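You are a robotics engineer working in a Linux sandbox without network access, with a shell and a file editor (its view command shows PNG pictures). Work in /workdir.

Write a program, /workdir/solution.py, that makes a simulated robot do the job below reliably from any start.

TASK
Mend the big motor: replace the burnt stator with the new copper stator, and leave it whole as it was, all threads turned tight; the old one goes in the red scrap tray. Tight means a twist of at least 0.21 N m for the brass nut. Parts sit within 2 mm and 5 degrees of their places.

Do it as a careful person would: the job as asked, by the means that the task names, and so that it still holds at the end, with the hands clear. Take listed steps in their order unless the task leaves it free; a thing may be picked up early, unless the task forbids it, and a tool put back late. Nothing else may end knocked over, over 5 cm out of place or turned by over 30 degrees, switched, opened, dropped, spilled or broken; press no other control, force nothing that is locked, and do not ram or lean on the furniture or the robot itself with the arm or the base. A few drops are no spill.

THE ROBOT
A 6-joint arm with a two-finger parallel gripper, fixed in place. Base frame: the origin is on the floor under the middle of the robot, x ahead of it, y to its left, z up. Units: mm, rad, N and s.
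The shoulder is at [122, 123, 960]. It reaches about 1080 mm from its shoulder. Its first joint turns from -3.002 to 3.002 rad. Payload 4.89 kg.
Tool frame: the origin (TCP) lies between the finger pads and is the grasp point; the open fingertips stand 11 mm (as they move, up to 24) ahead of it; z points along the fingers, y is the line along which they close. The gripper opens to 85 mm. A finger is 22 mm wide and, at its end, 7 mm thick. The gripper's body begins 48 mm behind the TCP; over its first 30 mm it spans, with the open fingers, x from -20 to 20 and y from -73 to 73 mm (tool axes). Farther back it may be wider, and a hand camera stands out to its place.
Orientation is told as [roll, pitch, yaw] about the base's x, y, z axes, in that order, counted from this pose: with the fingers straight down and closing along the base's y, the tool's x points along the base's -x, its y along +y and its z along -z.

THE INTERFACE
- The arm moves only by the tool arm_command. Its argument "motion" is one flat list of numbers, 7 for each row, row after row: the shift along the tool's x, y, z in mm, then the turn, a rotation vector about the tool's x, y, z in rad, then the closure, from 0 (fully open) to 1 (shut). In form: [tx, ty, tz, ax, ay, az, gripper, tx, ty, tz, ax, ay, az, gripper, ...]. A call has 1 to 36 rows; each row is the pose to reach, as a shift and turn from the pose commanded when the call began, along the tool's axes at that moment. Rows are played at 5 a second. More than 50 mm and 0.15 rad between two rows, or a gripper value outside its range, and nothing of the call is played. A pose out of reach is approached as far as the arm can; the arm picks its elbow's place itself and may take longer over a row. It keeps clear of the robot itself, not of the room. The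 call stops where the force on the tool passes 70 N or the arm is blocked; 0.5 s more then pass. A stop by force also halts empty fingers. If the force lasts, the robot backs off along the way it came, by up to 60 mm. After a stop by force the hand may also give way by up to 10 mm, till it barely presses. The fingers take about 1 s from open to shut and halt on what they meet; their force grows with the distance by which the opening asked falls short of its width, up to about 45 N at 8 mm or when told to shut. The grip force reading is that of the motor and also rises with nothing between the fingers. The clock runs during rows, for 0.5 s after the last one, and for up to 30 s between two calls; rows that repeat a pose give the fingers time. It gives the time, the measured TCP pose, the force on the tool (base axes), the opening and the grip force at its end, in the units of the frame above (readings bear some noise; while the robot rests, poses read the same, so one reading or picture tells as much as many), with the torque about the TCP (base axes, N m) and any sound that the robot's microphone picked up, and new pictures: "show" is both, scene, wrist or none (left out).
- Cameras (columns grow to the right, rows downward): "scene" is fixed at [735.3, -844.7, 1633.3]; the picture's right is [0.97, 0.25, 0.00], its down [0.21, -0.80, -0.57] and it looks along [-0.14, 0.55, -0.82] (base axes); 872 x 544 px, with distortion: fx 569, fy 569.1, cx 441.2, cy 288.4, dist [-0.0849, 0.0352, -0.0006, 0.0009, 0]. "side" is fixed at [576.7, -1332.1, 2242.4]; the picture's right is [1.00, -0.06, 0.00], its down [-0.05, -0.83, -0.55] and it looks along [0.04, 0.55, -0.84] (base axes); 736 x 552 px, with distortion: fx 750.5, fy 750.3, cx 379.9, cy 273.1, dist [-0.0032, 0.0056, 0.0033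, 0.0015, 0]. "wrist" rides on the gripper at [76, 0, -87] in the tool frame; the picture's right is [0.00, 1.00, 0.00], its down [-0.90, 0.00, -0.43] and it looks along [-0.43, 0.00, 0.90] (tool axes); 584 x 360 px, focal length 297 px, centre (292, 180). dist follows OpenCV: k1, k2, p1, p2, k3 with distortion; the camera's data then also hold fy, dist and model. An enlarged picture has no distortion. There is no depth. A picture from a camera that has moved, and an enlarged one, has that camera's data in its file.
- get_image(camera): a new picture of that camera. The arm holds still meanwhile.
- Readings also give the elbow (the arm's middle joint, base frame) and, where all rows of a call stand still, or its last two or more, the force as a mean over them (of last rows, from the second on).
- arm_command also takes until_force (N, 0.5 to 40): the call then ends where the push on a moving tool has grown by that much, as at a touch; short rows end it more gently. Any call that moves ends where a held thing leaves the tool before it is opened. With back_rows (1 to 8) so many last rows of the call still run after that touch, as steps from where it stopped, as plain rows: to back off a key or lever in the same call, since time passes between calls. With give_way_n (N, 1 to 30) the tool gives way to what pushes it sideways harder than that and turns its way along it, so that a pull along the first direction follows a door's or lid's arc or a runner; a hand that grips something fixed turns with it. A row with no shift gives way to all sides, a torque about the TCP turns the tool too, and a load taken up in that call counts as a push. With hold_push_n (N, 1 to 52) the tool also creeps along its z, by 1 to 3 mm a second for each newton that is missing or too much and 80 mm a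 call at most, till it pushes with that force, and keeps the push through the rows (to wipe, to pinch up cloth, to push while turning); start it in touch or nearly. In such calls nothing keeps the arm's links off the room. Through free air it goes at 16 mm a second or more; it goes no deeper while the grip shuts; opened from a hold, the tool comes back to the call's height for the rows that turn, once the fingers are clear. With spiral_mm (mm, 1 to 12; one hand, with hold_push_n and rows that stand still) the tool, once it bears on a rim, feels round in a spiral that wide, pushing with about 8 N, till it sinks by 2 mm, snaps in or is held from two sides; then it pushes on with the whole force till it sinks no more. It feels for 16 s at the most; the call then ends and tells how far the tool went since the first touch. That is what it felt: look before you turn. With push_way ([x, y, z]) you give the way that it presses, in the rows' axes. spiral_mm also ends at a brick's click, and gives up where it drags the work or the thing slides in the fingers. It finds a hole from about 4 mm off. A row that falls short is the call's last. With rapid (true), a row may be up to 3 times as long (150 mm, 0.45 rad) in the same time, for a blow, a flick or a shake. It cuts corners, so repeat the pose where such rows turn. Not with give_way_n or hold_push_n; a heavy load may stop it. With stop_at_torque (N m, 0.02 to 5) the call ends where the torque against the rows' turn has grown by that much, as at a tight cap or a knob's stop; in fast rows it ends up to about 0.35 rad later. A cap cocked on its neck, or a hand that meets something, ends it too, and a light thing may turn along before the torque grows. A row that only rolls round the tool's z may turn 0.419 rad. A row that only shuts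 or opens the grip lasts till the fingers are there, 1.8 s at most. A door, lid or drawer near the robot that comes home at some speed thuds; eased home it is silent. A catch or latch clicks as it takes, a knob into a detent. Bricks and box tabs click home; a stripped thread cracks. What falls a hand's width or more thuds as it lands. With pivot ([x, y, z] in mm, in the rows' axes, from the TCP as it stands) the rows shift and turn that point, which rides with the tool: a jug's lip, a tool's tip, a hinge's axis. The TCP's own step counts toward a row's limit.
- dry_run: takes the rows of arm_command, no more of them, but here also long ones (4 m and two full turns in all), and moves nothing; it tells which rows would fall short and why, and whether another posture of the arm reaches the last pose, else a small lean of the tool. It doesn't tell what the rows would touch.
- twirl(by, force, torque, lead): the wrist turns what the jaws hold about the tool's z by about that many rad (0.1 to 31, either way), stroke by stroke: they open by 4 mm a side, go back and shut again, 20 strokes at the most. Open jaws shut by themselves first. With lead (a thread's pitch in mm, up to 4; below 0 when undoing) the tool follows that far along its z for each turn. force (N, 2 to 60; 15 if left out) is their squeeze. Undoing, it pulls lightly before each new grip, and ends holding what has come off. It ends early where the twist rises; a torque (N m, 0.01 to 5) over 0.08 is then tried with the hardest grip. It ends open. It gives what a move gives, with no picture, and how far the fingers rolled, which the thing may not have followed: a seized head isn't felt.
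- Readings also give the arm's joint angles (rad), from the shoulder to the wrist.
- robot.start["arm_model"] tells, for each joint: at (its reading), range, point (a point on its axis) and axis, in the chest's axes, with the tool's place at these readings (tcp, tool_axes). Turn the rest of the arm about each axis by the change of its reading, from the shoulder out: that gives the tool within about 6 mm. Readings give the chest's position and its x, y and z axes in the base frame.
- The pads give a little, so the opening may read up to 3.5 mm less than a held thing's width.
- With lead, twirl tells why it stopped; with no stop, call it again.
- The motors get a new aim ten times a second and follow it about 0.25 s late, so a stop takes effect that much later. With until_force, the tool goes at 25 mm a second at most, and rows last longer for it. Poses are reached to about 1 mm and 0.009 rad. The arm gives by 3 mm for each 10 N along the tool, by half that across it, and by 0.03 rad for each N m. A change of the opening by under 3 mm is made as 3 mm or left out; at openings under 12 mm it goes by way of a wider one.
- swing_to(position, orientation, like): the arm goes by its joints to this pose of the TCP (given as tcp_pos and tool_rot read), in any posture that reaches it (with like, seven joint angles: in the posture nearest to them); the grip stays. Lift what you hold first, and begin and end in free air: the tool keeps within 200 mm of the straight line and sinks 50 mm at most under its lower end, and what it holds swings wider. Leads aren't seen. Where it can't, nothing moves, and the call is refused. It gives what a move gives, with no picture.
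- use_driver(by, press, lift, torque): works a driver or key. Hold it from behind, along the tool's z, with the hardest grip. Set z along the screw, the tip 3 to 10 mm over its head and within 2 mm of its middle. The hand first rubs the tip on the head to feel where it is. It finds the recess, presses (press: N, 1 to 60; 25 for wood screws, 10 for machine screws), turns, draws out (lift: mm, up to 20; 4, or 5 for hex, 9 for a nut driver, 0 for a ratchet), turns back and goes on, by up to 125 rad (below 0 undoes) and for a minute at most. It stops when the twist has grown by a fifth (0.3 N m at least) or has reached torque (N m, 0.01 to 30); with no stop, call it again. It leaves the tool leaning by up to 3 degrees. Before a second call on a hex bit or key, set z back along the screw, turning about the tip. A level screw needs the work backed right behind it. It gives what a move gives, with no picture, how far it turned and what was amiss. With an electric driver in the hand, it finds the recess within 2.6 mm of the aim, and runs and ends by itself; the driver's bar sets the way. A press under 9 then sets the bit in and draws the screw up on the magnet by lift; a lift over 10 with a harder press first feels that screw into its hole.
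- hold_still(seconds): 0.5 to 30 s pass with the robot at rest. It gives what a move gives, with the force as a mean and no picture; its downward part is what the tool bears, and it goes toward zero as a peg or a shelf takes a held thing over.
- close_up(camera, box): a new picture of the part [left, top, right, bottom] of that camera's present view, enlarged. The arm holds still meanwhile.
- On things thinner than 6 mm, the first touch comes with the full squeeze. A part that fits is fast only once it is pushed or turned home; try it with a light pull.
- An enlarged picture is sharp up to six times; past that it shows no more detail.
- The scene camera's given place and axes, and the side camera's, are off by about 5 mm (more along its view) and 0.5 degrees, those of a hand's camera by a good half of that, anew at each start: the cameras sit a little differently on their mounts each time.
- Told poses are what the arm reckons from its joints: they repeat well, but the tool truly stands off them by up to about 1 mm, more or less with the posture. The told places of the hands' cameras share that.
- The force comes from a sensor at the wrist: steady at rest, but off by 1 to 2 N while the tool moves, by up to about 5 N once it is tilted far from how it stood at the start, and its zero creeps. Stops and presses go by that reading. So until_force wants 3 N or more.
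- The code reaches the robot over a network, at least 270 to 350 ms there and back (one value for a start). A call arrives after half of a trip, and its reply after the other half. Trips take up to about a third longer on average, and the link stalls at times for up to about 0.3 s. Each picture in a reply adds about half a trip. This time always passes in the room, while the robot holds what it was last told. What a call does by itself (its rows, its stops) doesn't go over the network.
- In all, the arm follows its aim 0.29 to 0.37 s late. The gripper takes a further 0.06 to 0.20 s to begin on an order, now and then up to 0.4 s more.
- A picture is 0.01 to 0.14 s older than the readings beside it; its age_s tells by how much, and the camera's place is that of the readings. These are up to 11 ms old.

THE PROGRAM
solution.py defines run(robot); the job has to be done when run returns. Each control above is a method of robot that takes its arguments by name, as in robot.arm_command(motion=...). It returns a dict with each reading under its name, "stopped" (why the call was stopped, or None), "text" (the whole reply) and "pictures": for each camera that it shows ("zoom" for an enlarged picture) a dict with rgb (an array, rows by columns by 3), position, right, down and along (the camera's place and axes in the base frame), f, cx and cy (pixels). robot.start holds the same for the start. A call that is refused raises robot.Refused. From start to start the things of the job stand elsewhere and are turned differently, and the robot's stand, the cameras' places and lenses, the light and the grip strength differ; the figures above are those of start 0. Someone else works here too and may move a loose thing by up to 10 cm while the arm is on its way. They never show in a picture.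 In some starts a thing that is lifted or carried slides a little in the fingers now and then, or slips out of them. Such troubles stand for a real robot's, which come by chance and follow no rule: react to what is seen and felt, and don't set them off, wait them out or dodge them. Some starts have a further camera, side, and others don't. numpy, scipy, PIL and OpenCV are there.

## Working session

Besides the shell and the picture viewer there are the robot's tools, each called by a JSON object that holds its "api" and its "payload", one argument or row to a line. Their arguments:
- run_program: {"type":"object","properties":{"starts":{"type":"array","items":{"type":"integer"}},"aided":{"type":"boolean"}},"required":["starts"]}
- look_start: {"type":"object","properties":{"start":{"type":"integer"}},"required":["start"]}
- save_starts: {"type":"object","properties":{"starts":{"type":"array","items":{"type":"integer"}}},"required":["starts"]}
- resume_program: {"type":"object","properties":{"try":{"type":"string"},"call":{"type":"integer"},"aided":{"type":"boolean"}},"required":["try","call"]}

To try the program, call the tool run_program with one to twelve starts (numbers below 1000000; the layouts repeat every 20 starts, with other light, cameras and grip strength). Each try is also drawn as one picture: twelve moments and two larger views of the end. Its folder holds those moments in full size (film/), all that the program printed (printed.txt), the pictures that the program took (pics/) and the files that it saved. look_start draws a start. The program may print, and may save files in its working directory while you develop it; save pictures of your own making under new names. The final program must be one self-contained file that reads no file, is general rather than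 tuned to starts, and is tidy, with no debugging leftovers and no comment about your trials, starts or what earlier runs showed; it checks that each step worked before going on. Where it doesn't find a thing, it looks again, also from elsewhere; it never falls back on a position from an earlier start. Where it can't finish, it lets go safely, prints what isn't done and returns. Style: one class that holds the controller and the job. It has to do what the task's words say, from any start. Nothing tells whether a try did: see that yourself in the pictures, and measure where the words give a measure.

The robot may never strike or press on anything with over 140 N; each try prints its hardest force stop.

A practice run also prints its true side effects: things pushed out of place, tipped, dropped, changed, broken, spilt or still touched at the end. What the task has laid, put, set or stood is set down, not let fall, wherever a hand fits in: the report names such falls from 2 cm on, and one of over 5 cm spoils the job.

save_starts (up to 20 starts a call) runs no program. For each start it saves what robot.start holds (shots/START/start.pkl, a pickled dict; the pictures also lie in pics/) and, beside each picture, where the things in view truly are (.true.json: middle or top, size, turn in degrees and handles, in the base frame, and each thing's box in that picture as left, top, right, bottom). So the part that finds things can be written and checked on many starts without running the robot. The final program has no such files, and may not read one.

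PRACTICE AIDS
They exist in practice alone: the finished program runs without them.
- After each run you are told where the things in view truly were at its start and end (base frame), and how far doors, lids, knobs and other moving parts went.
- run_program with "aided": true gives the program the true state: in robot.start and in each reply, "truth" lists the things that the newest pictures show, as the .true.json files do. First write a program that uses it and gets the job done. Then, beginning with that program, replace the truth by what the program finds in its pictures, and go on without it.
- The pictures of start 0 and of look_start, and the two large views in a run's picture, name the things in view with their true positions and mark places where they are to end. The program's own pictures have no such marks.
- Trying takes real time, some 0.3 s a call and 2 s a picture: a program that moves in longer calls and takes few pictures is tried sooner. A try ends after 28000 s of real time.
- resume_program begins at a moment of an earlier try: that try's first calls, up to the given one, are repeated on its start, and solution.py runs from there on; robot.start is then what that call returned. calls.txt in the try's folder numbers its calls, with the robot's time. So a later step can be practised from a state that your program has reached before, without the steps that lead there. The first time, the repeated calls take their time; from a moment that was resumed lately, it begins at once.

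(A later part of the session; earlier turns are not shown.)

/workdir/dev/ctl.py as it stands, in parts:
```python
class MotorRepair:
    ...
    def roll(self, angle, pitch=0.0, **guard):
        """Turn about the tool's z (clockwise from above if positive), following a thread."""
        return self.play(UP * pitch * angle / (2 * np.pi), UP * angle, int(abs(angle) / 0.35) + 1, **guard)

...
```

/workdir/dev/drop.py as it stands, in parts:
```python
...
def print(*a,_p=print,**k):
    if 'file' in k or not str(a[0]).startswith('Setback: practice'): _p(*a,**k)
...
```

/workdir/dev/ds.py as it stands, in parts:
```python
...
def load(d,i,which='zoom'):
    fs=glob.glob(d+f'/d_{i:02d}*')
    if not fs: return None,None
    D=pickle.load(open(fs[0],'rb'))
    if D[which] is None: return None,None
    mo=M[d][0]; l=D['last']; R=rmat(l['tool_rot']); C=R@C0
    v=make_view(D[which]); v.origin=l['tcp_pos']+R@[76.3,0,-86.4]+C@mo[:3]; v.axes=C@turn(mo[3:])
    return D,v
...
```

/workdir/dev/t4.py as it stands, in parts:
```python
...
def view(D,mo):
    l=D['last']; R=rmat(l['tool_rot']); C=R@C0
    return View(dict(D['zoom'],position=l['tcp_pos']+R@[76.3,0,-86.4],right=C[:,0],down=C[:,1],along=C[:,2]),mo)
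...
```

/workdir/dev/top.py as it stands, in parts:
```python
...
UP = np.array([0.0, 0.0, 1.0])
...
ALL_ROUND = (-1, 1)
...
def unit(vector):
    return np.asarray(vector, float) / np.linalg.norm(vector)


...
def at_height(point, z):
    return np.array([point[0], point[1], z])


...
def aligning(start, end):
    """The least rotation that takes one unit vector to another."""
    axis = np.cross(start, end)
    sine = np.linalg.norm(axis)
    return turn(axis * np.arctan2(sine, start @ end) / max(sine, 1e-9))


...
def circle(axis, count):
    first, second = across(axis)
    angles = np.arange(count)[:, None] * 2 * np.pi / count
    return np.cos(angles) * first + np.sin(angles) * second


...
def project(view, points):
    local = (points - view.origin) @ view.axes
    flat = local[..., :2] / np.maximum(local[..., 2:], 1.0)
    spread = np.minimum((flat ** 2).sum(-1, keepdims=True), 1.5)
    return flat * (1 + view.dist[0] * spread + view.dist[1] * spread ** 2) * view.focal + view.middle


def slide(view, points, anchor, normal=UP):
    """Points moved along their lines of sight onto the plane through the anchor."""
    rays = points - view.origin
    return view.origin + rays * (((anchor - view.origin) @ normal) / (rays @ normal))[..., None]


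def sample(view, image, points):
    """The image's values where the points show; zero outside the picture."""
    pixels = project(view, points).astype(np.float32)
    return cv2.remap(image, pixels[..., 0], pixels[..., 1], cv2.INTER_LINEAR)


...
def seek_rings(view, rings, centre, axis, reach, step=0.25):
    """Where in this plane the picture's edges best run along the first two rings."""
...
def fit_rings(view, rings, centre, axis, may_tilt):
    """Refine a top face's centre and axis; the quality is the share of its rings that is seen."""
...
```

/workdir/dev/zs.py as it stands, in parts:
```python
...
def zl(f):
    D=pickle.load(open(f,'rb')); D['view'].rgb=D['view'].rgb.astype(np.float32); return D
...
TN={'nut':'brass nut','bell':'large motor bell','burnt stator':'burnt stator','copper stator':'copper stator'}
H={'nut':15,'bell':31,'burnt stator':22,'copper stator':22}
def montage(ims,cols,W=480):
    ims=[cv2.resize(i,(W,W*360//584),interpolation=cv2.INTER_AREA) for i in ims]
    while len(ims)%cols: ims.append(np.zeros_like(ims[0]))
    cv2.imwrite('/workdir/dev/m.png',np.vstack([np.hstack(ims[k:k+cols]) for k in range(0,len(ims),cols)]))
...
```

View /workdir/runs/022_start110/film.png

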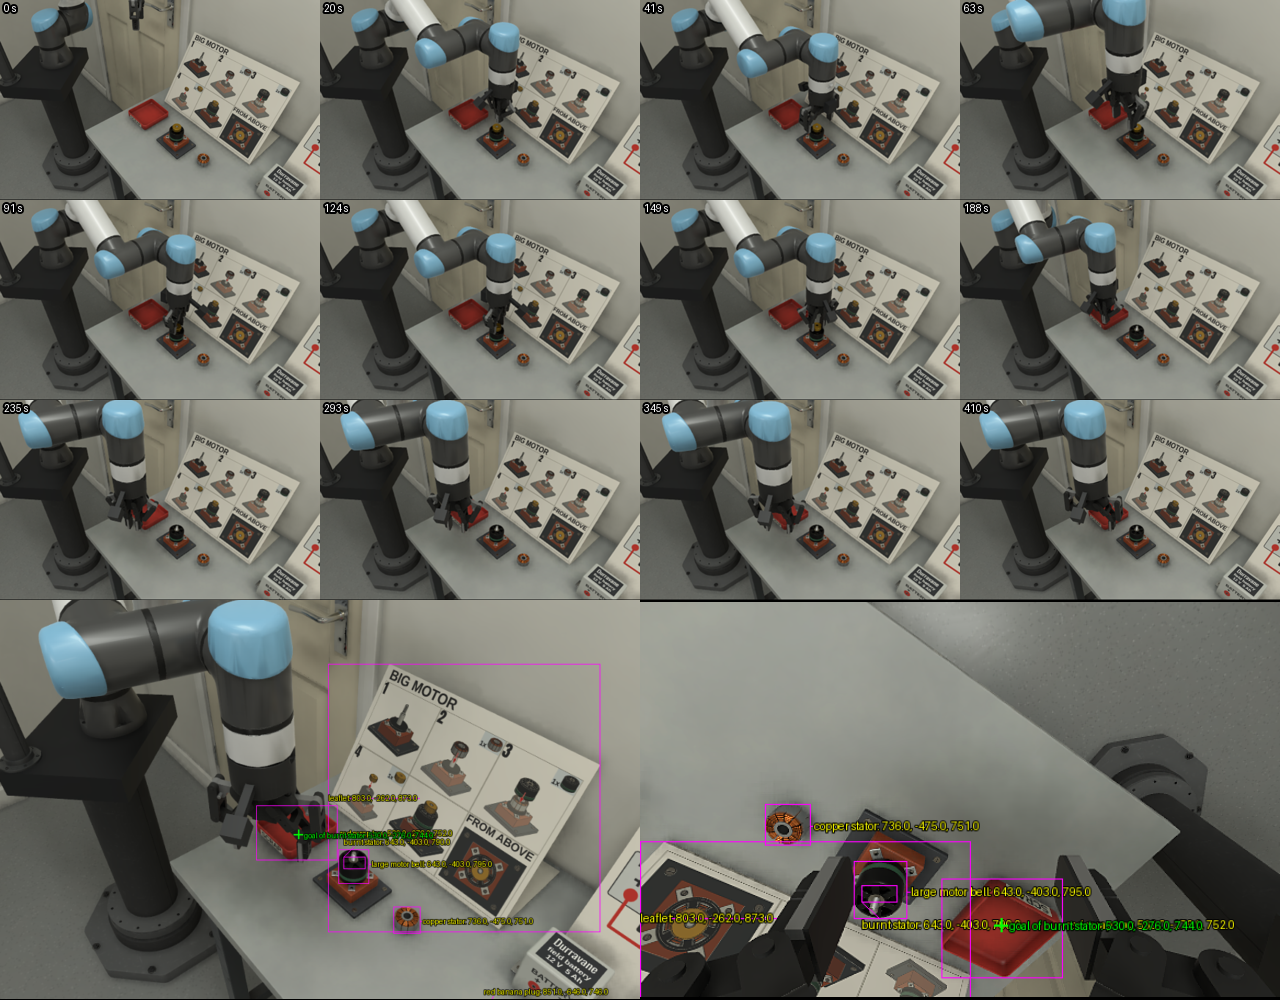

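```bash
cd /workdir && python3 -c "
import json
d=json.load(open('start0/pics/000_scene.true.json')) if __import__('os').path.exists('start0/pics/000_scene.true.json') else None
print(json.dumps(d)[:1800] if d else 'none')
"; ls shots/0/pics 2>/dev/null; python3 -c "
import json
d=json.load(open('/workdir/shots/0/pics/000_scene.true.json'))
print(json.dumps(d)[:2200])
"; cat runs/021_start31/printed.txt; grep -n "tray\|RAISE\|STOP\|TEXT" runs/021_start31/log.txt | cut -c1-170 | tail -30
```

```text
none
000_scene.json
000_scene.png
000_scene.true.json
000_side.json
000_side.png
000_side.true.json
000_wrist.json
000_wrist.png
000_wrist.true.json
{"time_s": 0.0, "things": [{"name": "copper stator", "centre": [716.0, -549.0, 751.0], "size": [41.0, 41.0, 22.0], "yaw": -61.0, "tilt": 0, "foot_top_z": [740.0, 762.0], "box": [459, 439, 486, 467]}, {"name": "large motor bell", "centre": [679.0, -438.0, 795.0], "size": [50.0, 50.0, 31.0], "yaw": -45.0, "tilt": 0, "foot_top_z": [779.0, 811.0], "box": [451, 355, 482, 391]}, {"name": "brass nut", "centre": [679.0, -438.0, 818.0], "size": [30.0, 30.0, 15.0], "yaw": -45.0, "tilt": 0, "foot_top_z": [811.0, 826.0], "box": [457, 356, 477, 376]}, {"name": "burnt stator", "centre": [679.0, -438.0, 790.0], "size": [41.0, 41.0, 22.0], "yaw": -45.0, "tilt": 0, "foot_top_z": [779.0, 801.0], "box": [455, 364, 479, 380]}, {"name": "red scrap tray", "top": [566.0, -311.0, 744.0], "size": [100.0, 110.0], "yaw": -45.0}, {"name": "door lever", "centre": [609.0, 130.0, 1021.0], "handles": [[532.0, 96.0, 1022.0]], "moves": "turns", "axis": [-0.71, -0.71, 0.0], "pivot": [622.0, 88.0, 1020.0], "now": -0.0, "shut_open": [0.0, 40.0], "box": [445, 33, 508, 70]}, {"name": "door", "centre": [404.0, 334.0, 999.0], "handles": [[540.0, 85.0, 978.0]], "moves":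 "turns", "axis": [0.0, 0.0, -1.0], "pivot": [110.0, 594.0, 1000.0], "now": 0.0, "shut_open": [0.0, 100.0], "box": [350, -9, 538, 264]}, {"name": "red scrap tray", "centre": [566.0, -311.0, 752.0], "size": [110.0, 120.0, 25.0], "yaw": -45.0, "tilt": 0, "foot_top_z": [740.0, 765.0], "box": [379, 271, 463, 346]}]}
DROP nut r 8 [-46. -62.   7.] tilt 180
DROP bell r 39 [ -77. -178.   16.] tilt 0
DROP burnt stator r 12 [-144.   25.   11.] tilt 0
DROP copper stator r 42 [204.  31.  11.] tilt 0
DROP copper stator r 29 [-210. -108.   11.] tilt 0
DROP bell r 21 [-87. -25.  25.] tilt 90
NOT FOUND
23: 60 survey -> None tray [ 531.64 -275.3   740.36] card 119.00 spots 60
52: !RAISE park practice drop
56: 214 survey -> None tray [ 531.64 -275.3   740.36] card 119.00 spots 60
86: !RAISE park practice drop
90: 293 survey -> None tray [ 531.64 -275.3   740.36] card 119.00 spots 60
119: !RAISE scrap practice drop
123: 372 survey -> None tray [ 485.64 -219.3   740.36] card 119.00 spots 60
153: !RAISE mount practice drop
157: 456 survey -> None tray [ 485.64 -221.3   740.36] card 119.00 spots 60
172: !RAISE park practice drop
176: 499 survey -> None tray [ 485.64 -221.3   740.36] card 119.00 spots 60
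203: !RAISE mount practice drop
207: 578 survey -> None tray [ 485.64 -221.3   740.36] card 119.00 spots 60
246:   !RAISE search the bell is not in sight
```

```bash
cd /workdir && cat runs/021_start34/printed.txt; grep -n "RAISE\|STOP\|TEXT" runs/021_start34/log.txt | cut -c1-170 | head -30; cat dev/zs.py dev/ed.py
```

```text
Setback: the nut does not line up.
Setback: the nut slipped out of the fingers.
Setback: the nut slipped out of the fingers.
DROP copper stator r 48 [  17. -177.   11.] tilt 180
Setback: the copper stator does not stay in sight.
Setback: the copper stator does not stay in sight.
Setback: the copper stator does not stay in sight.
Setback: the copper stator does not stay in sight.
Stopped: too many setbacks. Not done: fit the copper stator; fit the bell; fit and tighten the nut; draw the hand clear.
57:  !RAISE carry the nut does not line up
58: !RAISE park the nut does not line up
69:   !RAISE carry the nut does not line up
70:  !RAISE park the nut does not line up
84:  !STOP 246.4 stopped in row 7: the held thing left the tool; the commanded pose is now the measured one 0.0
85: !RAISE pick the nut slipped out of the fingers
100:  !STOP 274.3 stopped in row 6: the held thing left the tool; the commanded pose is now the measured one 0.0
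101: !RAISE pick the nut slipped out of the fingers
162: !RAISE mount practice drop
199:  !RAISE approach the copper stator does not stay in sight
200: !RAISE pick the copper stator does not stay in sight
237:  !RAISE approach the copper stator does not stay in sight
238: !RAISE pick the copper stator does not stay in sight
275:  !RAISE approach the copper stator does not stay in sight
276: !RAISE pick the copper stator does not stay in sight
313:  !RAISE approach the copper stator does not stay in sight
314: !RAISE pick the copper stator does not stay in sight
import sys,glob,pickle; sys.path.insert(0,'/workdir/dev')
from top import *
np.set_printoptions(precision=2,suppress=True,linewidth=170)
def zl(f):
    D=pickle.load(open(f,'rb')); D['view'].rgb=D['view'].rgb.astype(np.float32); return D
RINGS={'nut':NUT_RINGS,'bell':BELL_RINGS,'burnt stator':STATOR_RINGS,'copper stator':STATOR_RINGS}
TN={'nut':'brass nut','bell':'large motor bell','burnt stator':'burnt stator','copper stator':'copper stator'}
H={'nut':15,'bell':31,'burnt stator':22,'copper stator':22}
def montage(ims,cols,W=480):
    ims=[cv2.resize(i,(W,W*360//584),interpolation=cv2.INTER_AREA) for i in ims]
    while len(ims)%cols: ims.append(np.zeros_like(ims[0]))
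    cv2.imwrite('/workdir/dev/m.png',np.vstack([np.hstack(ims[k:k+cols]) for k in range(0,len(ims),cols)]))
if __name__=='__main__':
    ims=[]
    for n in sys.argv[3:]:
        for f in sorted(glob.glob('/workdir/runs/'+n+'.pkl')):
            im=pickle.load(open(f,'rb'))['view'].rgb[:,:,::-1].astype(np.uint8).copy()
            cv2.putText(im,f.split('runs/')[1][4:-4],(4,20),0,0.7,(0,255,255),2); ims.append(im)
    montage(ims,int(sys.argv[1]),int(sys.argv[2]))
class Ed:
    def __init__(s,f): s.f='/workdir/dev/'+f; s.s=open(s.f).read()
    def rep(s,a,b):
        assert s.s.count(a)>=1,a
        s.s=s.s.replace(a,b); return s
    def between(s,a,b,new):
        i=s.s.index(a); j=s.s.index(b,i); s.s=s.s[:i]+new+s.s[j:]; return s
    def save(s): open(s.f,'w').write(s.s)
```

```bash
cd /workdir && sed -n 44,104p runs/021_start34/log.txt | cut -c1-190
```

```text
   161 squeeze(nut) -> None w 30.1 gf 42.5 F [-0.7, -3.7, -0.2] T 0.01 j6 2.84 z 842.5
   165 turn_nut(-5.70) -> False w 30.1 gf 43.1 F [0.3, -5.4, -1.0] T -0.03 j6 -2.86 z 843.5
   177 squeeze(nut) -> None w 30.1 gf 43.0 F [-2.3, -3.4, 0.2] T 0.01 j6 2.85 z 844.3
   182 turn_nut(-5.70) -> False w 29.6 gf 43.1 F [0.5, -2.6, 0.1] T -0.01 j6 -2.85 z 845.2
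 186 park()
  186 plan nut -> ([ 549.32 -451.56  766.3 ],R) lean 0 yaw 46
  186 carry([ 548.7  -452.18  768.76])
   186 plan nut -> ([ 549.32 -451.56  780.3 ],R) lean 0 yaw 46
   194 measure nut [ 549.18 -449.67  768.36] -> [ 549.53 -449.39  768.24] q 0.96 tilt 0.9 true [550.0, -449.0, 761.0] tilt 1 yaw 11.0 z20
   196 measure nut [ 549.53 -449.29  768.24] -> [ 549.59 -449.21  768.13] q 0.99 tilt 0.9 true [550.0, -449.0, 761.0] tilt 1 yaw 11.0 z21
   198 measure nut [ 549.59 -449.21  768.13] -> [ 549.58 -449.23  768.15] q 0.96 tilt 1.0 true [550.0, -449.0, 761.0] tilt 1 yaw 11.0 z22
   199 measure nut [ 549.58 -449.23  768.15] -> [ 549.57 -449.25  768.17] q 0.95 tilt 0.9 true [550.0, -449.0, 761.0] tilt 1 yaw 11.0 z23
   201 measure nut [ 549.57 -449.25  768.17] -> [ 549.54 -449.28  768.22] q 0.97 tilt 0.8 true [550.0, -449.0, 761.0] tilt 1 yaw 11.0 z24
  !RAISE carry the nut does not line up
 !RAISE park the nut does not line up
 203 let_go()
  203 park()
   203 plan nut -> ([ 548.99 -452.02  766.45],R) lean 0 yaw 46
   203 carry([ 548.7  -452.18  768.76])
    203 plan nut -> ([ 548.99 -452.02  780.45],R) lean 0 yaw 46
    206 measure nut [ 549.44 -449.28  768.02] -> [ 549.49 -449.22  767.95] q 0.98 tilt 0.4 true [550.0, -449.0, 760.0] tilt 0 yaw 11.0 z25
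    207 measure nut [ 549.59 -449.22  767.95] -> [ 549.59 -449.23  767.93] q 0.97 tilt 0.4 true [550.0, -449.0, 760.0] tilt 0 yaw 11.0 z26
    209 measure nut [ 549.49 -449.23  767.93] -> [ 549.49 -449.23  767.94] q 0.97 tilt 0.4 true [550.0, -449.0, 760.0] tilt 0 yaw 11.0 z27
    211 measure nut [ 549.49 -449.23  767.94] -> [ 549.48 -449.23  767.94] q 0.98 tilt 0.3 true [550.0, -449.0, 760.0] tilt 0 yaw 11.0 z28
    213 measure nut [ 549.48 -449.23  767.94] -> [ 549.53 -449.19  767.86] q 0.96 tilt 0.4 true [550.0, -449.0, 760.0] tilt 0 yaw 11.0 z29
   !RAISE carry the nut does not line up
  !RAISE park the nut does not line up
 221 survey()
  look wrist f30
 224 survey -> None tray [ 566.7  -308.18  739.76] card 121.00 spots 60
 224 pick(nut)
  224 approach(nut)
   224 search(nut)
    look wrist f31
    227 measure nut [ 678.7  -438.18  825.26] -> !None q 0.30 true [550.0, -449.0, 747.0] tilt 0 yaw 11.0 z32
    227 measure nut [ 552.7  -450.18  754.76] -> [ 551.06 -446.94  753.57] q 0.88 tilt 0.6 true [550.0, -449.0, 747.0] tilt 0 yaw 11.0 z33
   227 plan nut -> ([ 551.06 -446.94  764.78],R) lean 0 yaw 53
   238 measure nut [ 551.06 -446.94  753.57] -> [ 550.08 -448.8   754.74] q 0.98 tilt 0.5 true [550.0, -449.0, 747.0] tilt 0 yaw 11.0 z34
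   242 measure nut [ 550.08 -448.8   754.74] -> [ 549.7  -449.06  754.96] q 0.99 tilt 0.3 true [550.0, -449.0, 747.0] tilt 0 yaw 11.0 z35
  244 squeeze(nut) -> None w 29.1 gf 42.3 F [0.5, -0.1, 0.6] T 0.0 j6 -1.87 z 766.0
  !STOP 246.4 stopped in row 7: the held thing left the tool; the commanded pose is now the measured one 0.0
 !RAISE pick the nut slipped out of the fingers
 246 let_go()
 249 survey()
  look wrist f36
 252 survey -> None tray [ 566.7  -306.18  739.76] card 122.00 spots 60
 252 pick(nut)
  252 approach(nut)
   252 search(nut)
    look wrist f37
    254 measure nut [ 678.7  -438.18  825.26] -> !None q 0.55 true [549.0, -450.0, 747.0] tilt 0 yaw 9.0 z38
    254 measure nut [ 550.7  -450.18  754.76] -> [ 550.8  -447.93  753.28] q 0.89 tilt 0.5 true [549.0, -450.0, 747.0] tilt 0 yaw 9.0 z39
   254 plan nut -> ([ 550.8  -447.93  764.49],R) lean 0 yaw 54
   266 measure nut [ 550.8  -447.93  753.28] -> [ 549.27 -449.83  754.73] q 0.97 tilt 0.5 true [549.0, -450.0, 747.0] tilt 0 yaw 9.0 z40
   270 measure nut [ 549.27 -449.83  754.73] -> [ 548.75 -450.11  754.92] q 0.97 tilt 0.5 true [549.0, -450.0, 747.0] tilt 0 yaw 9.0 z41
  272 squeeze(nut) -> None w 28.8 gf 42.7 F [0.1, 0.7, 1.0] T -0.01 j6 -1.88 z 766.1
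  !STOP 274.3 stopped in row 6: the held thing left the tool; the commanded pose is now the measured one 0.0
 !RAISE pick the nut slipped out of the fingers
 274 let_go()
 278 survey()
  look wrist f42
```

```bash
cd /workdir && awk '$1>160 && $1<245 {printf "%.1f sh %.1f sw %.2f st %d F %.1f err %.2f %.2f %.2f rot %.3f %.3f %.3f\n",$1,$2,$3,$4,$5,$6,$7,$8,$9,$10,$11}' runs/021_start34/err.txt
```

```text
160.9 sh 0.0 sw 0.00 st 0 F 3.8 err 0.70 -0.42 0.26 rot -0.003 -0.001 -0.003
165.3 sh 1.1 sw 5.70 st 0 F 5.5 err 0.40 -0.92 0.13 rot -0.002 -0.001 0.001
167.2 sh 5.0 sw 0.00 st 1 F 2.8 err 0.00 0.00 0.00 rot 0.000 0.000 0.000
169.3 sh 0.0 sw 0.00 st 0 F 0.7 err 0.00 1.90 0.30 rot -0.000 -0.008 -0.010
173.7 sh 0.0 sw 5.70 st 0 F 0.8 err 0.00 1.30 0.50 rot 0.001 -0.010 -0.005
175.0 sh 1.0 sw 0.00 st 0 F 0.5 err 0.50 1.38 0.73 rot 0.001 -0.009 -0.007
177.3 sh 0.0 sw 0.00 st 0 F 4.1 err -0.40 -0.02 0.93 rot -0.002 -0.007 -0.007
181.7 sh 1.1 sw 5.70 st 0 F 2.6 err -0.30 0.48 0.69 rot 0.002 -0.007 -0.009
184.1 sh 5.0 sw 0.00 st 0 F 3.3 err -0.40 0.78 -0.21 rot 0.002 -0.007 -0.007
185.6 sh 20.3 sw 0.00 st 0 F 1.0 err -0.20 1.68 0.54 rot 0.004 -0.007 -0.007
189.7 sh 130.1 sw 1.26 st 0 F 0.9 err 0.08 2.96 -0.36 rot 0.003 0.000 -0.005
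191.7 sh 64.5 sw 0.00 st 0 F 0.7 err 0.08 2.96 -0.40 rot 0.004 -0.008 -0.004
193.8 sh 25.0 sw 0.00 st 0 F 0.5 err 0.38 2.46 -0.40 rot 0.004 -0.008 -0.004
195.7 sh 0.5 sw 0.00 st 0 F 0.6 err 0.73 2.84 -0.52 rot 0.004 -0.008 -0.004
197.5 sh 0.1 sw 0.00 st 0 F 0.5 err 0.79 2.92 -0.63 rot 0.004 -0.008 -0.004
199.3 sh 0.0 sw 0.00 st 0 F 0.4 err 0.78 2.90 -0.61 rot 0.004 -0.008 -0.004
201.2 sh 0.0 sw 0.00 st 0 F 0.3 err 0.77 2.89 -0.59 rot 0.004 -0.008 -0.004
203.1 sh 0.1 sw 0.00 st 0 F 0.6 err 0.74 2.85 -0.54 rot 0.004 -0.008 -0.004
205.5 sh 0.2 sw 0.01 st 0 F 0.9 err 0.71 2.92 -0.75 rot -0.001 -0.002 -0.004
207.3 sh 0.1 sw 0.00 st 0 F 0.6 err 0.86 2.97 -0.81 rot -0.001 -0.002 -0.004
209.2 sh 0.0 sw 0.00 st 0 F 0.8 err 0.76 2.96 -0.83 rot -0.001 -0.002 -0.004
211.0 sh 0.0 sw 0.00 st 0 F 0.5 err 0.76 2.96 -0.82 rot -0.001 -0.002 -0.004
212.8 sh 0.0 sw 0.00 st 0 F 0.5 err 0.75 2.97 -0.82 rot -0.001 -0.002 -0.004
214.7 sh 0.1 sw 0.00 st 0 F 0.9 err 0.90 3.21 -0.10 rot -0.001 -0.002 -0.004
216.8 sh 40.8 sw 0.00 st 1 F 0.9 err 0.00 0.00 0.00 rot 0.000 0.000 0.000
218.9 sh 0.0 sw 0.00 st 0 F 0.7 err 0.00 0.00 0.00 rot 0.000 0.000 0.000
221.2 sh 103.1 sw 0.00 st 0 F 0.9 err -1.20 -1.00 -0.16 rot 0.007 -0.003 -0.002
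224.2 sh 203.9 sw 0.01 st 0 F 0.8 err -1.67 -1.25 -0.46 rot 0.004 -0.003 -0.004
226.6 sh 17.0 sw 0.12 st 0 F 0.2 err -1.38 -1.74 0.24 rot 0.005 -0.004 -0.005
231.8 sh 0.0 sw 0.00 st 0 F 0.3 err -1.38 -1.74 0.34 rot 0.004 -0.006 -0.004
234.6 sh 214.5 sw 0.00 st 0 F 0.7 err -0.86 -0.46 -0.06 rot 0.004 -0.006 -0.004
236.1 sh 35.0 sw 0.00 st 0 F 0.6 err -0.96 -0.86 -0.08 rot 0.006 -0.004 -0.004
238.3 sh 25.0 sw 0.00 st 0 F 0.7 err -0.66 -0.86 0.22 rot 0.004 -0.006 -0.004
241.7 sh 43.9 sw 0.00 st 0 F 0.7 err -0.18 0.00 -0.05 rot 0.006 -0.004 -0.004
244.5 sh 0.0 sw 0.00 st 0 F 0.8 err -0.18 0.00 0.05 rot 0.004 -0.006 -0.004
```

```bash
cd /workdir && cat > dev/q1.py <<'E'
import sys; sys.path.insert(0,'/workdir/dev')
from zs import *
# best close-up of each part, upright and flipped, rectified onto the face
best={}
for f in sorted(glob.glob('/workdir/runs/02[01]_*/z_*.pkl')):
    D=pickle.load(open(f,'rb')); t=D['truth'].get(TN[D['part']])
    if not t: continue
    c=np.array(t['centre']); v=D['view']
    key=(D['part'],'up' if t['tilt']<3 else 'flip' if t['tilt']>177 else None)
    if key[1] is None or abs(c[2]-740-H[D['part']]/2)>2: continue
    top=c+H[D['part']]/2*UP; p=project(v,top)
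    if abs(p[0]-292)>120 or abs(p[1]-180)>90: continue
    d=np.linalg.norm(top-v.origin)
    if key not in best or d<best[key][0]: best[key]=(d,f)
ims=[]
for k in sorted(best):
    print(k,best[k]); im=pickle.load(open(best[k][1],'rb'))['view'].rgb[:,:,::-1].astype(np.uint8).copy(); cv2.putText(im,str(k),(4,20),0,0.7,(0,255,255),2); ims.append(im)
montage(ims,3,500)
E
python3 dev/q1.py
```

```text
('bell', 'flip') (np.float64(296.9665878567518), '/workdir/runs/021_start24/z_080.pkl')
('bell', 'up') (np.float64(108.19740643003385), '/workdir/runs/021_start31/z_040.pkl')
('burnt stator', 'up') (np.float64(113.60503555993218), '/workdir/runs/021_start31/z_054.pkl')
('copper stator', 'flip') (np.float64(157.79155479162543), '/workdir/runs/021_start34/z_135.pkl')
('copper stator', 'up') (np.float64(111.68001018614517), '/workdir/runs/021_start31/z_060.pkl')
('nut', 'flip') (np.float64(119.08762645961514), '/workdir/runs/021_start31/z_027.pkl')
('nut', 'up') (np.float64(123.09357173724585), '/workdir/runs/020_start23/z_040.pkl')
```

View /workdir/dev/m.png

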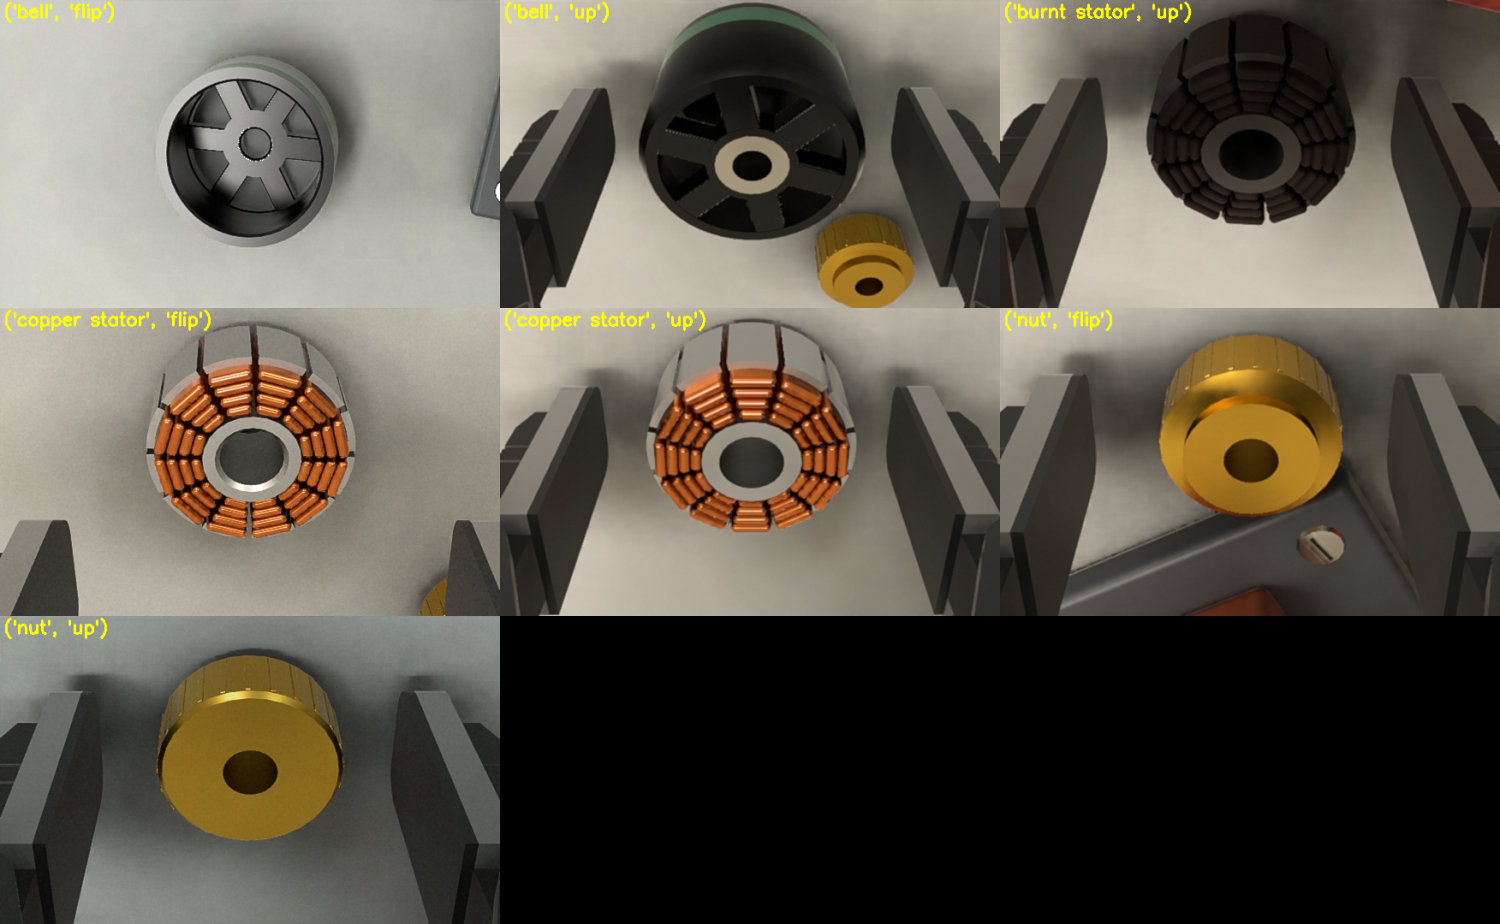

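```bash
cd /workdir && cat > dev/q2.py <<'E'
import sys; sys.path.insert(0,'/workdir/dev')
from zs import *
from collections import defaultdict
def phase(view,top,axis,folds,r0,r1,mode):
    ang=np.arange(240)*2*np.pi/240
    out=np.column_stack([np.cos(ang),np.sin(ang),0*ang])@aligning(UP,axis).T
    pts=top+np.linspace(r0,r1,12)[:,None,None]*out
    g=np.log(sample(view,cv2.GaussianBlur(view.rgb,(0,0),1.0),pts).mean(2)+8)
    if mode=='edge':
        e=np.abs(np.roll(g,1,1)-np.roll(g,-1,1)); e=np.minimum(e,0.2)
    else: e=g
    h=(e.mean(0)*np.exp(1j*folds*ang)).mean()
    return np.angle(h)/folds,abs(h)
R=defaultdict(list)
for f in sorted(glob.glob('/workdir/runs/020_*/z_*.pkl')):
    D=zl(f); t=D['truth'].get(TN[D['part']])
    if not t or D['result'] is None or D['part']=='nut': continue
    top,axis=D['result']; v=D['view']
    if np.linalg.norm(top-v.origin)>175 or np.linalg.norm(np.array(t['centre'])+H[D['part']]/2*UP-top)>3: continue
    folds=6 if D['part']=='bell' else 12
    where='bench' if top[2]<740+H[D['part']]+6 else 'shaft' if top[2]<815 and top[2]>795 else 'air'
    for mode,r0,r1 in (('edge',12,18),('edge',16,21),('val',12,18),('val',14,20)):
        p,a=phase(v,top,axis,folds,r0,r1,mode)
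        R[(D['part'],where,mode,r0)].append((np.exp(1j*folds*(p-np.radians(t['yaw']))),a,folds))
for k in sorted(R):
    z=np.array([r[0] for r in R[k]]); n=R[k][0][2]; m=np.angle(z.mean()); d=np.degrees(np.angle(z*np.exp(-1j*m)))/n
    print(k,len(z),'mean %.1f sd %.1f max %.1f amp %.3f'%(np.degrees(m)/n,d.std(),abs(d).max(),np.median([r[1] for r in R[k]])))
E
python3 dev/q2.py
```

```text
('bell', 'air', 'edge', 12) 21 mean 29.9 sd 0.7 max 1.4 amp 0.013
('bell', 'air', 'edge', 16) 21 mean 27.6 sd 3.3 max 8.3 amp 0.002
('bell', 'air', 'val', 12) 21 mean 1.7 sd 2.7 max 9.1 amp 0.094
('bell', 'air', 'val', 14) 21 mean 6.5 sd 12.2 max 29.7 amp 0.072
('bell', 'bench', 'edge', 12) 30 mean 29.3 sd 1.2 max 3.1 amp 0.016
('bell', 'bench', 'edge', 16) 30 mean 29.2 sd 1.5 max 4.7 amp 0.008
('bell', 'bench', 'val', 12) 30 mean -1.2 sd 0.7 max 1.5 amp 0.221
('bell', 'bench', 'val', 14) 30 mean -1.7 sd 0.9 max 1.8 amp 0.182
('bell', 'shaft', 'edge', 12) 34 mean 29.5 sd 0.7 max 1.8 amp 0.021
('bell', 'shaft', 'edge', 16) 34 mean 29.9 sd 0.8 max 1.9 amp 0.011
('bell', 'shaft', 'val', 12) 34 mean -0.5 sd 0.5 max 2.2 amp 0.291
('bell', 'shaft', 'val', 14) 34 mean -0.4 sd 0.6 max 2.6 amp 0.297
('burnt stator', 'air', 'edge', 12) 10 mean -15.0 sd 0.2 max 0.5 amp 0.039
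('burnt stator', 'air', 'edge', 16) 10 mean -14.8 sd 0.2 max 0.4 amp 0.024
('burnt stator', 'air', 'val', 12) 10 mean -0.1 sd 0.3 max 0.8 amp 0.081
('burnt stator', 'air', 'val', 14) 10 mean -0.0 sd 0.3 max 0.6 amp 0.059
('burnt stator', 'bench', 'edge', 12) 10 mean -15.0 sd 0.2 max 0.5 amp 0.042
('burnt stator', 'bench', 'edge', 16) 10 mean 14.9 sd 0.2 max 0.5 amp 0.027
('burnt stator', 'bench', 'val', 12) 10 mean -0.1 sd 0.2 max 0.4 amp 0.101
('burnt stator', 'bench', 'val', 14) 10 mean -0.1 sd 0.2 max 0.3 amp 0.072
('burnt stator', 'shaft', 'edge', 12) 20 mean -14.5 sd 0.3 max 0.6 amp 0.037
('burnt stator', 'shaft', 'edge', 16) 20 mean -14.6 sd 0.4 max 0.9 amp 0.025
('burnt stator', 'shaft', 'val', 12) 20 mean -0.5 sd 0.3 max 0.4 amp 0.067
('burnt stator', 'shaft', 'val', 14) 20 mean 0.1 sd 0.4 max 0.9 amp 0.057
('copper stator', 'air', 'edge', 12) 14 mean -14.8 sd 0.3 max 0.7 amp 0.038
('copper stator', 'air', 'edge', 16) 14 mean -14.9 sd 0.3 max 0.5 amp 0.023
('copper stator', 'air', 'val', 12) 14 mean 0.2 sd 0.4 max 0.8 amp 0.152
('copper stator', 'air', 'val', 14) 14 mean 0.1 sd 0.5 max 1.4 amp 0.100
('copper stator', 'bench', 'edge', 12) 36 mean 15.0 sd 0.3 max 0.7 amp 0.039
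('copper stator', 'bench', 'edge', 16) 36 mean 14.9 sd 0.3 max 0.8 amp 0.026
('copper stator', 'bench', 'val', 12) 36 mean -0.0 sd 0.3 max 0.6 amp 0.169
('copper stator', 'bench', 'val', 14) 36 mean -0.1 sd 0.3 max 0.6 amp 0.117
('copper stator', 'shaft', 'edge', 12) 10 mean -14.7 sd 0.5 max 0.8 amp 0.037
('copper stator', 'shaft', 'edge', 16) 10 mean -14.7 sd 0.5 max 0.9 amp 0.026
('copper stator', 'shaft', 'val', 12) 10 mean 0.3 sd 0.3 max 0.4 amp 0.177
('copper stator', 'shaft', 'val', 14) 10 mean 0.3 sd 0.3 max 0.5 amp 0.134
```

```bash
cd /workdir && cat > dev/q3.py <<'E'
import sys; sys.path.insert(0,'/workdir/dev')
from zs import *
def radial(view,c,rmax):
    out=circle(UP,120); rs=np.arange(2,rmax,0.05)
    img=cv2.GaussianBlur(view.rgb,(0,0),0.8)
    L=sample(view,img,c+out[:,None]*rs[None,:,None]); s=np.linalg.norm(np.gradient(L,rs,axis=1),axis=2)
    f=out@unit(at_height(view.origin-c,0))
    for nm,m in (('near',f>0.6),('side',abs(f)<0.4),('far',f<-0.6)):
        p=np.median(s[m],0); pk=[(round(rs[i],2),int(p[i])) for i in range(2,len(rs)-2) if p[i]==p[max(0,i-8):i+9].max() and p[i]>14]
        print('  ',nm,[(float(a),b) for a,b in pk])
for f,rings,rmax in (('021_start31/z_027',((4.33,ALL_ROUND),(10.7,(0,1))),17),('021_start31/z_026',((4.33,ALL_ROUND),(10.7,(0,1))),17),('021_start34/z_135',((9.57,ALL_ROUND),),12),('021_start24/z_080',((21.7,ALL_ROUND),),28)):
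    D=zl('runs/'+f+'.pkl'); t=D['truth'][TN[D['part']]]; c=np.array(t['centre']); c[2]=740+H[D['part']]; v=D['view']
    _,c1,_=seek_rings(v,rings,c,UP,4); q,c2,_=fit_rings(v,rings,c1,UP,False); c3=slide(v,c2,c)
    print(f,D['part'],t['tilt'],'q %.2f'%q,c2-c,c3-c); radial(v,c3,rmax)
E
python3 dev/q3.py; for s in 23 24 25 28 29 30 31 32 33; do echo "== $s: $(grep DROP runs/021_start$s/printed.txt | tail -1)  $(ls runs/021_start$s/ | grep -c pkl)"; done
```

```text
021_start31/z_027 nut 180 q 0.93 [-0.87 -0.67  1.39] [ 0.21 -0.34  0.  ]
   near [(4.35, 329), (10.95, 220), (12.45, 47), (16.85, 77)]
   side [(3.05, 14), (4.35, 443), (10.95, 48), (13.95, 20), (14.45, 20)]
   far [(4.35, 310), (10.95, 155), (11.7, 90)]
021_start31/z_026 nut 180 q 0.95 [-0.4  -0.57  1.74] [ 0.51 -0.3   0.  ]
   near [(4.3, 319), (10.85, 178), (11.85, 272), (16.2, 199)]
   side [(4.35, 405), (10.85, 70), (14.05, 61), (14.6, 47)]
   far [(4.35, 362), (10.9, 215), (12.65, 131), (14.65, 33), (15.35, 23)]
021_start34/z_135 copper stator 180 q 0.90 [-0.06 -0.13 -0.68] [-0.32 -0.46  0.  ]
   near [(7.1, 482), (9.5, 574), (11.05, 164)]
   side [(4.55, 14), (6.05, 202), (7.15, 277), (9.5, 531), (11.6, 218)]
   far [(5.7, 624), (7.2, 278), (9.55, 304), (11.15, 180), (11.85, 217)]
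021_start24/z_080 bell 180 q 0.94 [-1.24  2.11  4.33] [-0.87  1.16  0.  ]
   near [(2.85, 20), (4.35, 27), (9.3, 61), (21.45, 268), (22.0, 309), (24.95, 100), (26.4, 58)]
   side [(11.15, 17), (13.2, 31), (13.9, 33), (15.35, 29), (18.35, 14), (18.85, 14), (19.85, 20), (21.25, 98), (22.05, 347), (25.05, 118)]
   far [(7.2, 31), (8.45, 16), (10.55, 23), (14.4, 59), (21.1, 75), (22.05, 434), (25.0, 34)]
== 23: DROP bell r 24 [  13. -114.   25.] tilt 90  62
== 24: DROP bell r 33 [  44. -115.   16.] tilt 180  90
== 25: DROP bell r 50 [-102. -149.   16.] tilt 180  70
== 28: DROP nut r 18 [ -371. -1549.  -733.] tilt 0  47
== 29: DROP burnt stator r 28 [-69.   5.  16.] tilt 164  67
== 30: DROP copper stator r 36 [ 146. -111.   11.] tilt 180  52
== 31: DROP bell r 21 [-87. -25.  25.] tilt 90  119
== 32: DROP bell r 9 [11. -1. 69.] tilt 35  187
== 33: DROP nut r 56 [ -966. -3528.  -724.] tilt 90  44
```

```bash
cd /workdir && python3 - <<'E'
import pickle
s=pickle.load(open('shots/0/start.pkl','rb'))
for j in s['arm_model']['joints'] if isinstance(s['arm_model'],dict) and 'joints' in s['arm_model'] else [s['arm_model']]: print(j)
E
grep -n "measure bell" runs/021_start32/log.txt | sed -n 1,40p | tail -14 | cut -c1-170; grep "measure bell" runs/021_start23/log.txt | tail -12 | cut -c1-170
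```

```text
{'at': [-0.46565, -0.30683, 0.0, 2.12668, 1.82073, 1.57202, -0.46792], 'range': [[-2.96706, 2.96706], [-1.65806, 1.95477], [0.0, 0.0], [0.03491, 2.86234], [-1.15192, 4.76475], [-2.96706, 2.96706], [-3.05433, 3.05433]], 'point': [[60.0, 0.0, 0.0], [122.0, 123.3, 0.0], [122.0, 123.3, 0.0], [-51.6, 63.9, 405.1], [287.9, -106.7, 308.5], [344.9, 6.8, 308.5], [434.3, -38.2, 208.6]], 'axis': [[0.0, 0.0, 1.0], [0.449, 0.8936, 0.0], [0.0, 0.0, 0.0], [0.449, 0.8936, 0.0], [-0.449, -0.8936, 0.0], [-0.8936, 0.449, -0.0008], [0.0002, -0.0014, -1.0]], 'slides': [False, False, False, False, False, False, False], 'tcp': [434.3, -38.4, 66.6], 'tool_axes': [[-1.0, -0.0023, -0.0002], [-0.0023, 1.0, -0.0014], [0.0002, -0.0014, -1.0]]}
111:    348 measure bell [ 572.89 -402.87  810.56] -> !None q 0.39 true [580.0, -411.0, 809.0] tilt 35 yaw -41.0 z56
112:    348 measure bell [ 770.89 -300.87  771.06] -> !None q 0.31 true [580.0, -411.0, 809.0] tilt 35 yaw -41.0 z57
113:    348 measure bell [ 880.89 -346.87  771.06] -> !None q 0.27 true [580.0, -411.0, 809.0] tilt 35 yaw -41.0 z58
114:    348 measure bell [504.89 -24.87 771.06] -> !None q 0.12 true [580.0, -411.0, 809.0] tilt 35 yaw -41.0 z59
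115:    348 measure bell [ 606.89 -382.87  771.06] -> [ 587.26 -415.35  820.62] q 0.91 tilt 35.3 true [580.0, -411.0, 809.0] tilt 35 yaw -41.0 z60
117:   363 measure bell [ 587.26 -415.35  820.62] -> [ 587.67 -417.67  820.31] q 0.68 tilt 35.3 true [580.0, -411.0, 809.0] tilt 35 yaw -41.0 z61
118:   367 measure bell [ 587.67 -417.67  820.31] -> !None q 0.47 true [580.0, -411.0, 809.0] tilt 35 yaw -41.0 z62
129:    380 measure bell [ 572.89 -402.87  810.56] -> !None q 0.33 true [580.0, -411.0, 809.0] tilt 35 yaw -41.0 z65
130:    380 measure bell [ 770.89 -300.87  771.06] -> !None q 0.30 true [580.0, -411.0, 809.0] tilt 35 yaw -41.0 z66
131:    380 measure bell [ 568.89 -284.87  771.06] -> !None q 0.18 true [580.0, -411.0, 809.0] tilt 35 yaw -41.0 z67
132:    380 measure bell [ 780.89 -522.87  771.06] -> !None q 0.11 true [580.0, -411.0, 809.0] tilt 35 yaw -41.0 z68
133:    380 measure bell [ 604.89 -380.87  771.06] -> [ 587.64 -414.91  819.98] q 0.92 tilt 35.6 true [580.0, -411.0, 809.0] tilt 35 yaw -41.0 z69
135:   395 measure bell [ 587.64 -414.91  819.98] -> [ 587.55 -417.39  820.32] q 0.70 tilt 35.1 true [580.0, -411.0, 809.0] tilt 35 yaw -41.0 z70
136:   399 measure bell [ 587.55 -417.39  820.32] -> !None q 0.52 true [580.0, -411.0, 809.0] tilt 35 yaw -41.0 z71
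    280 measure bell [ 643.38 -331.95  810.56] -> !None q 0.99 true [573.0, -423.0, 765.0] tilt 90 yaw -49.0 z49
    280 measure bell [ 747.38 -199.95  771.06] -> !None q 0.27 true [573.0, -423.0, 765.0] tilt 90 yaw -49.0 z50
    280 measure bell [ 575.38 -419.95  771.06] -> !None q 0.28 true [573.0, -423.0, 765.0] tilt 90 yaw -49.0 z51
    280 measure bell [ 741.38 -709.95  771.06] -> !None q 0.17 true [573.0, -423.0, 765.0] tilt 90 yaw -49.0 z52
    280 measure bell [1021.38 -349.95  771.06] -> !None q 0.22 true [573.0, -423.0, 765.0] tilt 90 yaw -49.0 z53
    280 measure bell [ 695.38 -639.95  771.06] -> !None q 0.15 true [573.0, -423.0, 765.0] tilt 90 yaw -49.0 z54
    294 measure bell [ 643.38 -331.95  810.56] -> !None q 0.53 true [573.0, -423.0, 765.0] tilt 90 yaw -49.0 z56
    294 measure bell [ 571.38 -421.95  771.06] -> !None q 0.26 true [573.0, -423.0, 765.0] tilt 90 yaw -49.0 z57
    294 measure bell [ 755.38 -167.95  771.06] -> !None q 0.22 true [573.0, -423.0, 765.0] tilt 90 yaw -49.0 z58
    294 measure bell [ 331.38 -365.95  771.06] -> !None q 0.23 true [573.0, -423.0, 765.0] tilt 90 yaw -49.0 z59
    294 measure bell [265.38 -31.95 771.06] -> !None q 0.13 true [573.0, -423.0, 765.0] tilt 90 yaw -49.0 z60
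    294 measure bell [1005.38 -241.95  771.06] -> !None q 0.18 true [573.0, -423.0, 765.0] tilt 90 yaw -49.0 z61
```

```bash
cd /workdir && python3 dev/zs.py 3 460 '021_start32/z_06[012]' '021_start23/z_05[17]' '021_start29/z_04[3-6]'; grep "measure burnt" runs/021_start29/log.txt | sed -n 3,9p | cut -c1-150
```

```text
    265 measure burnt stator [ 607.68 -438.48  801.16] -> !None q 0.29 true [562.0, -387.0, 756.0] tilt 164 yaw 130.0 z33
    265 measure burnt stator [ 535.68 -524.48  762.16] -> !None q 0.30 true [562.0, -387.0, 756.0] tilt 164 yaw 130.0 z34
    265 measure burnt stator [ 805.68 -310.48  762.16] -> !None q 0.19 true [562.0, -387.0, 756.0] tilt 164 yaw 130.0 z35
    265 measure burnt stator [ 609.68 -434.48  762.16] -> !None q 0.28 true [562.0, -387.0, 756.0] tilt 164 yaw 130.0 z36
    265 measure burnt stator [ 565.68 -396.48  762.16] -> !None q 0.50 true [562.0, -387.0, 756.0] tilt 164 yaw 130.0 z37
    265 measure burnt stator [ 593.68 -312.48  762.16] -> !None q 0.14 true [562.0, -387.0, 756.0] tilt 164 yaw 130.0 z38
    277 measure burnt stator [ 607.68 -438.48  801.16] -> !None q 0.33 true [562.0, -387.0, 756.0] tilt 164 yaw 130.0 z40
```

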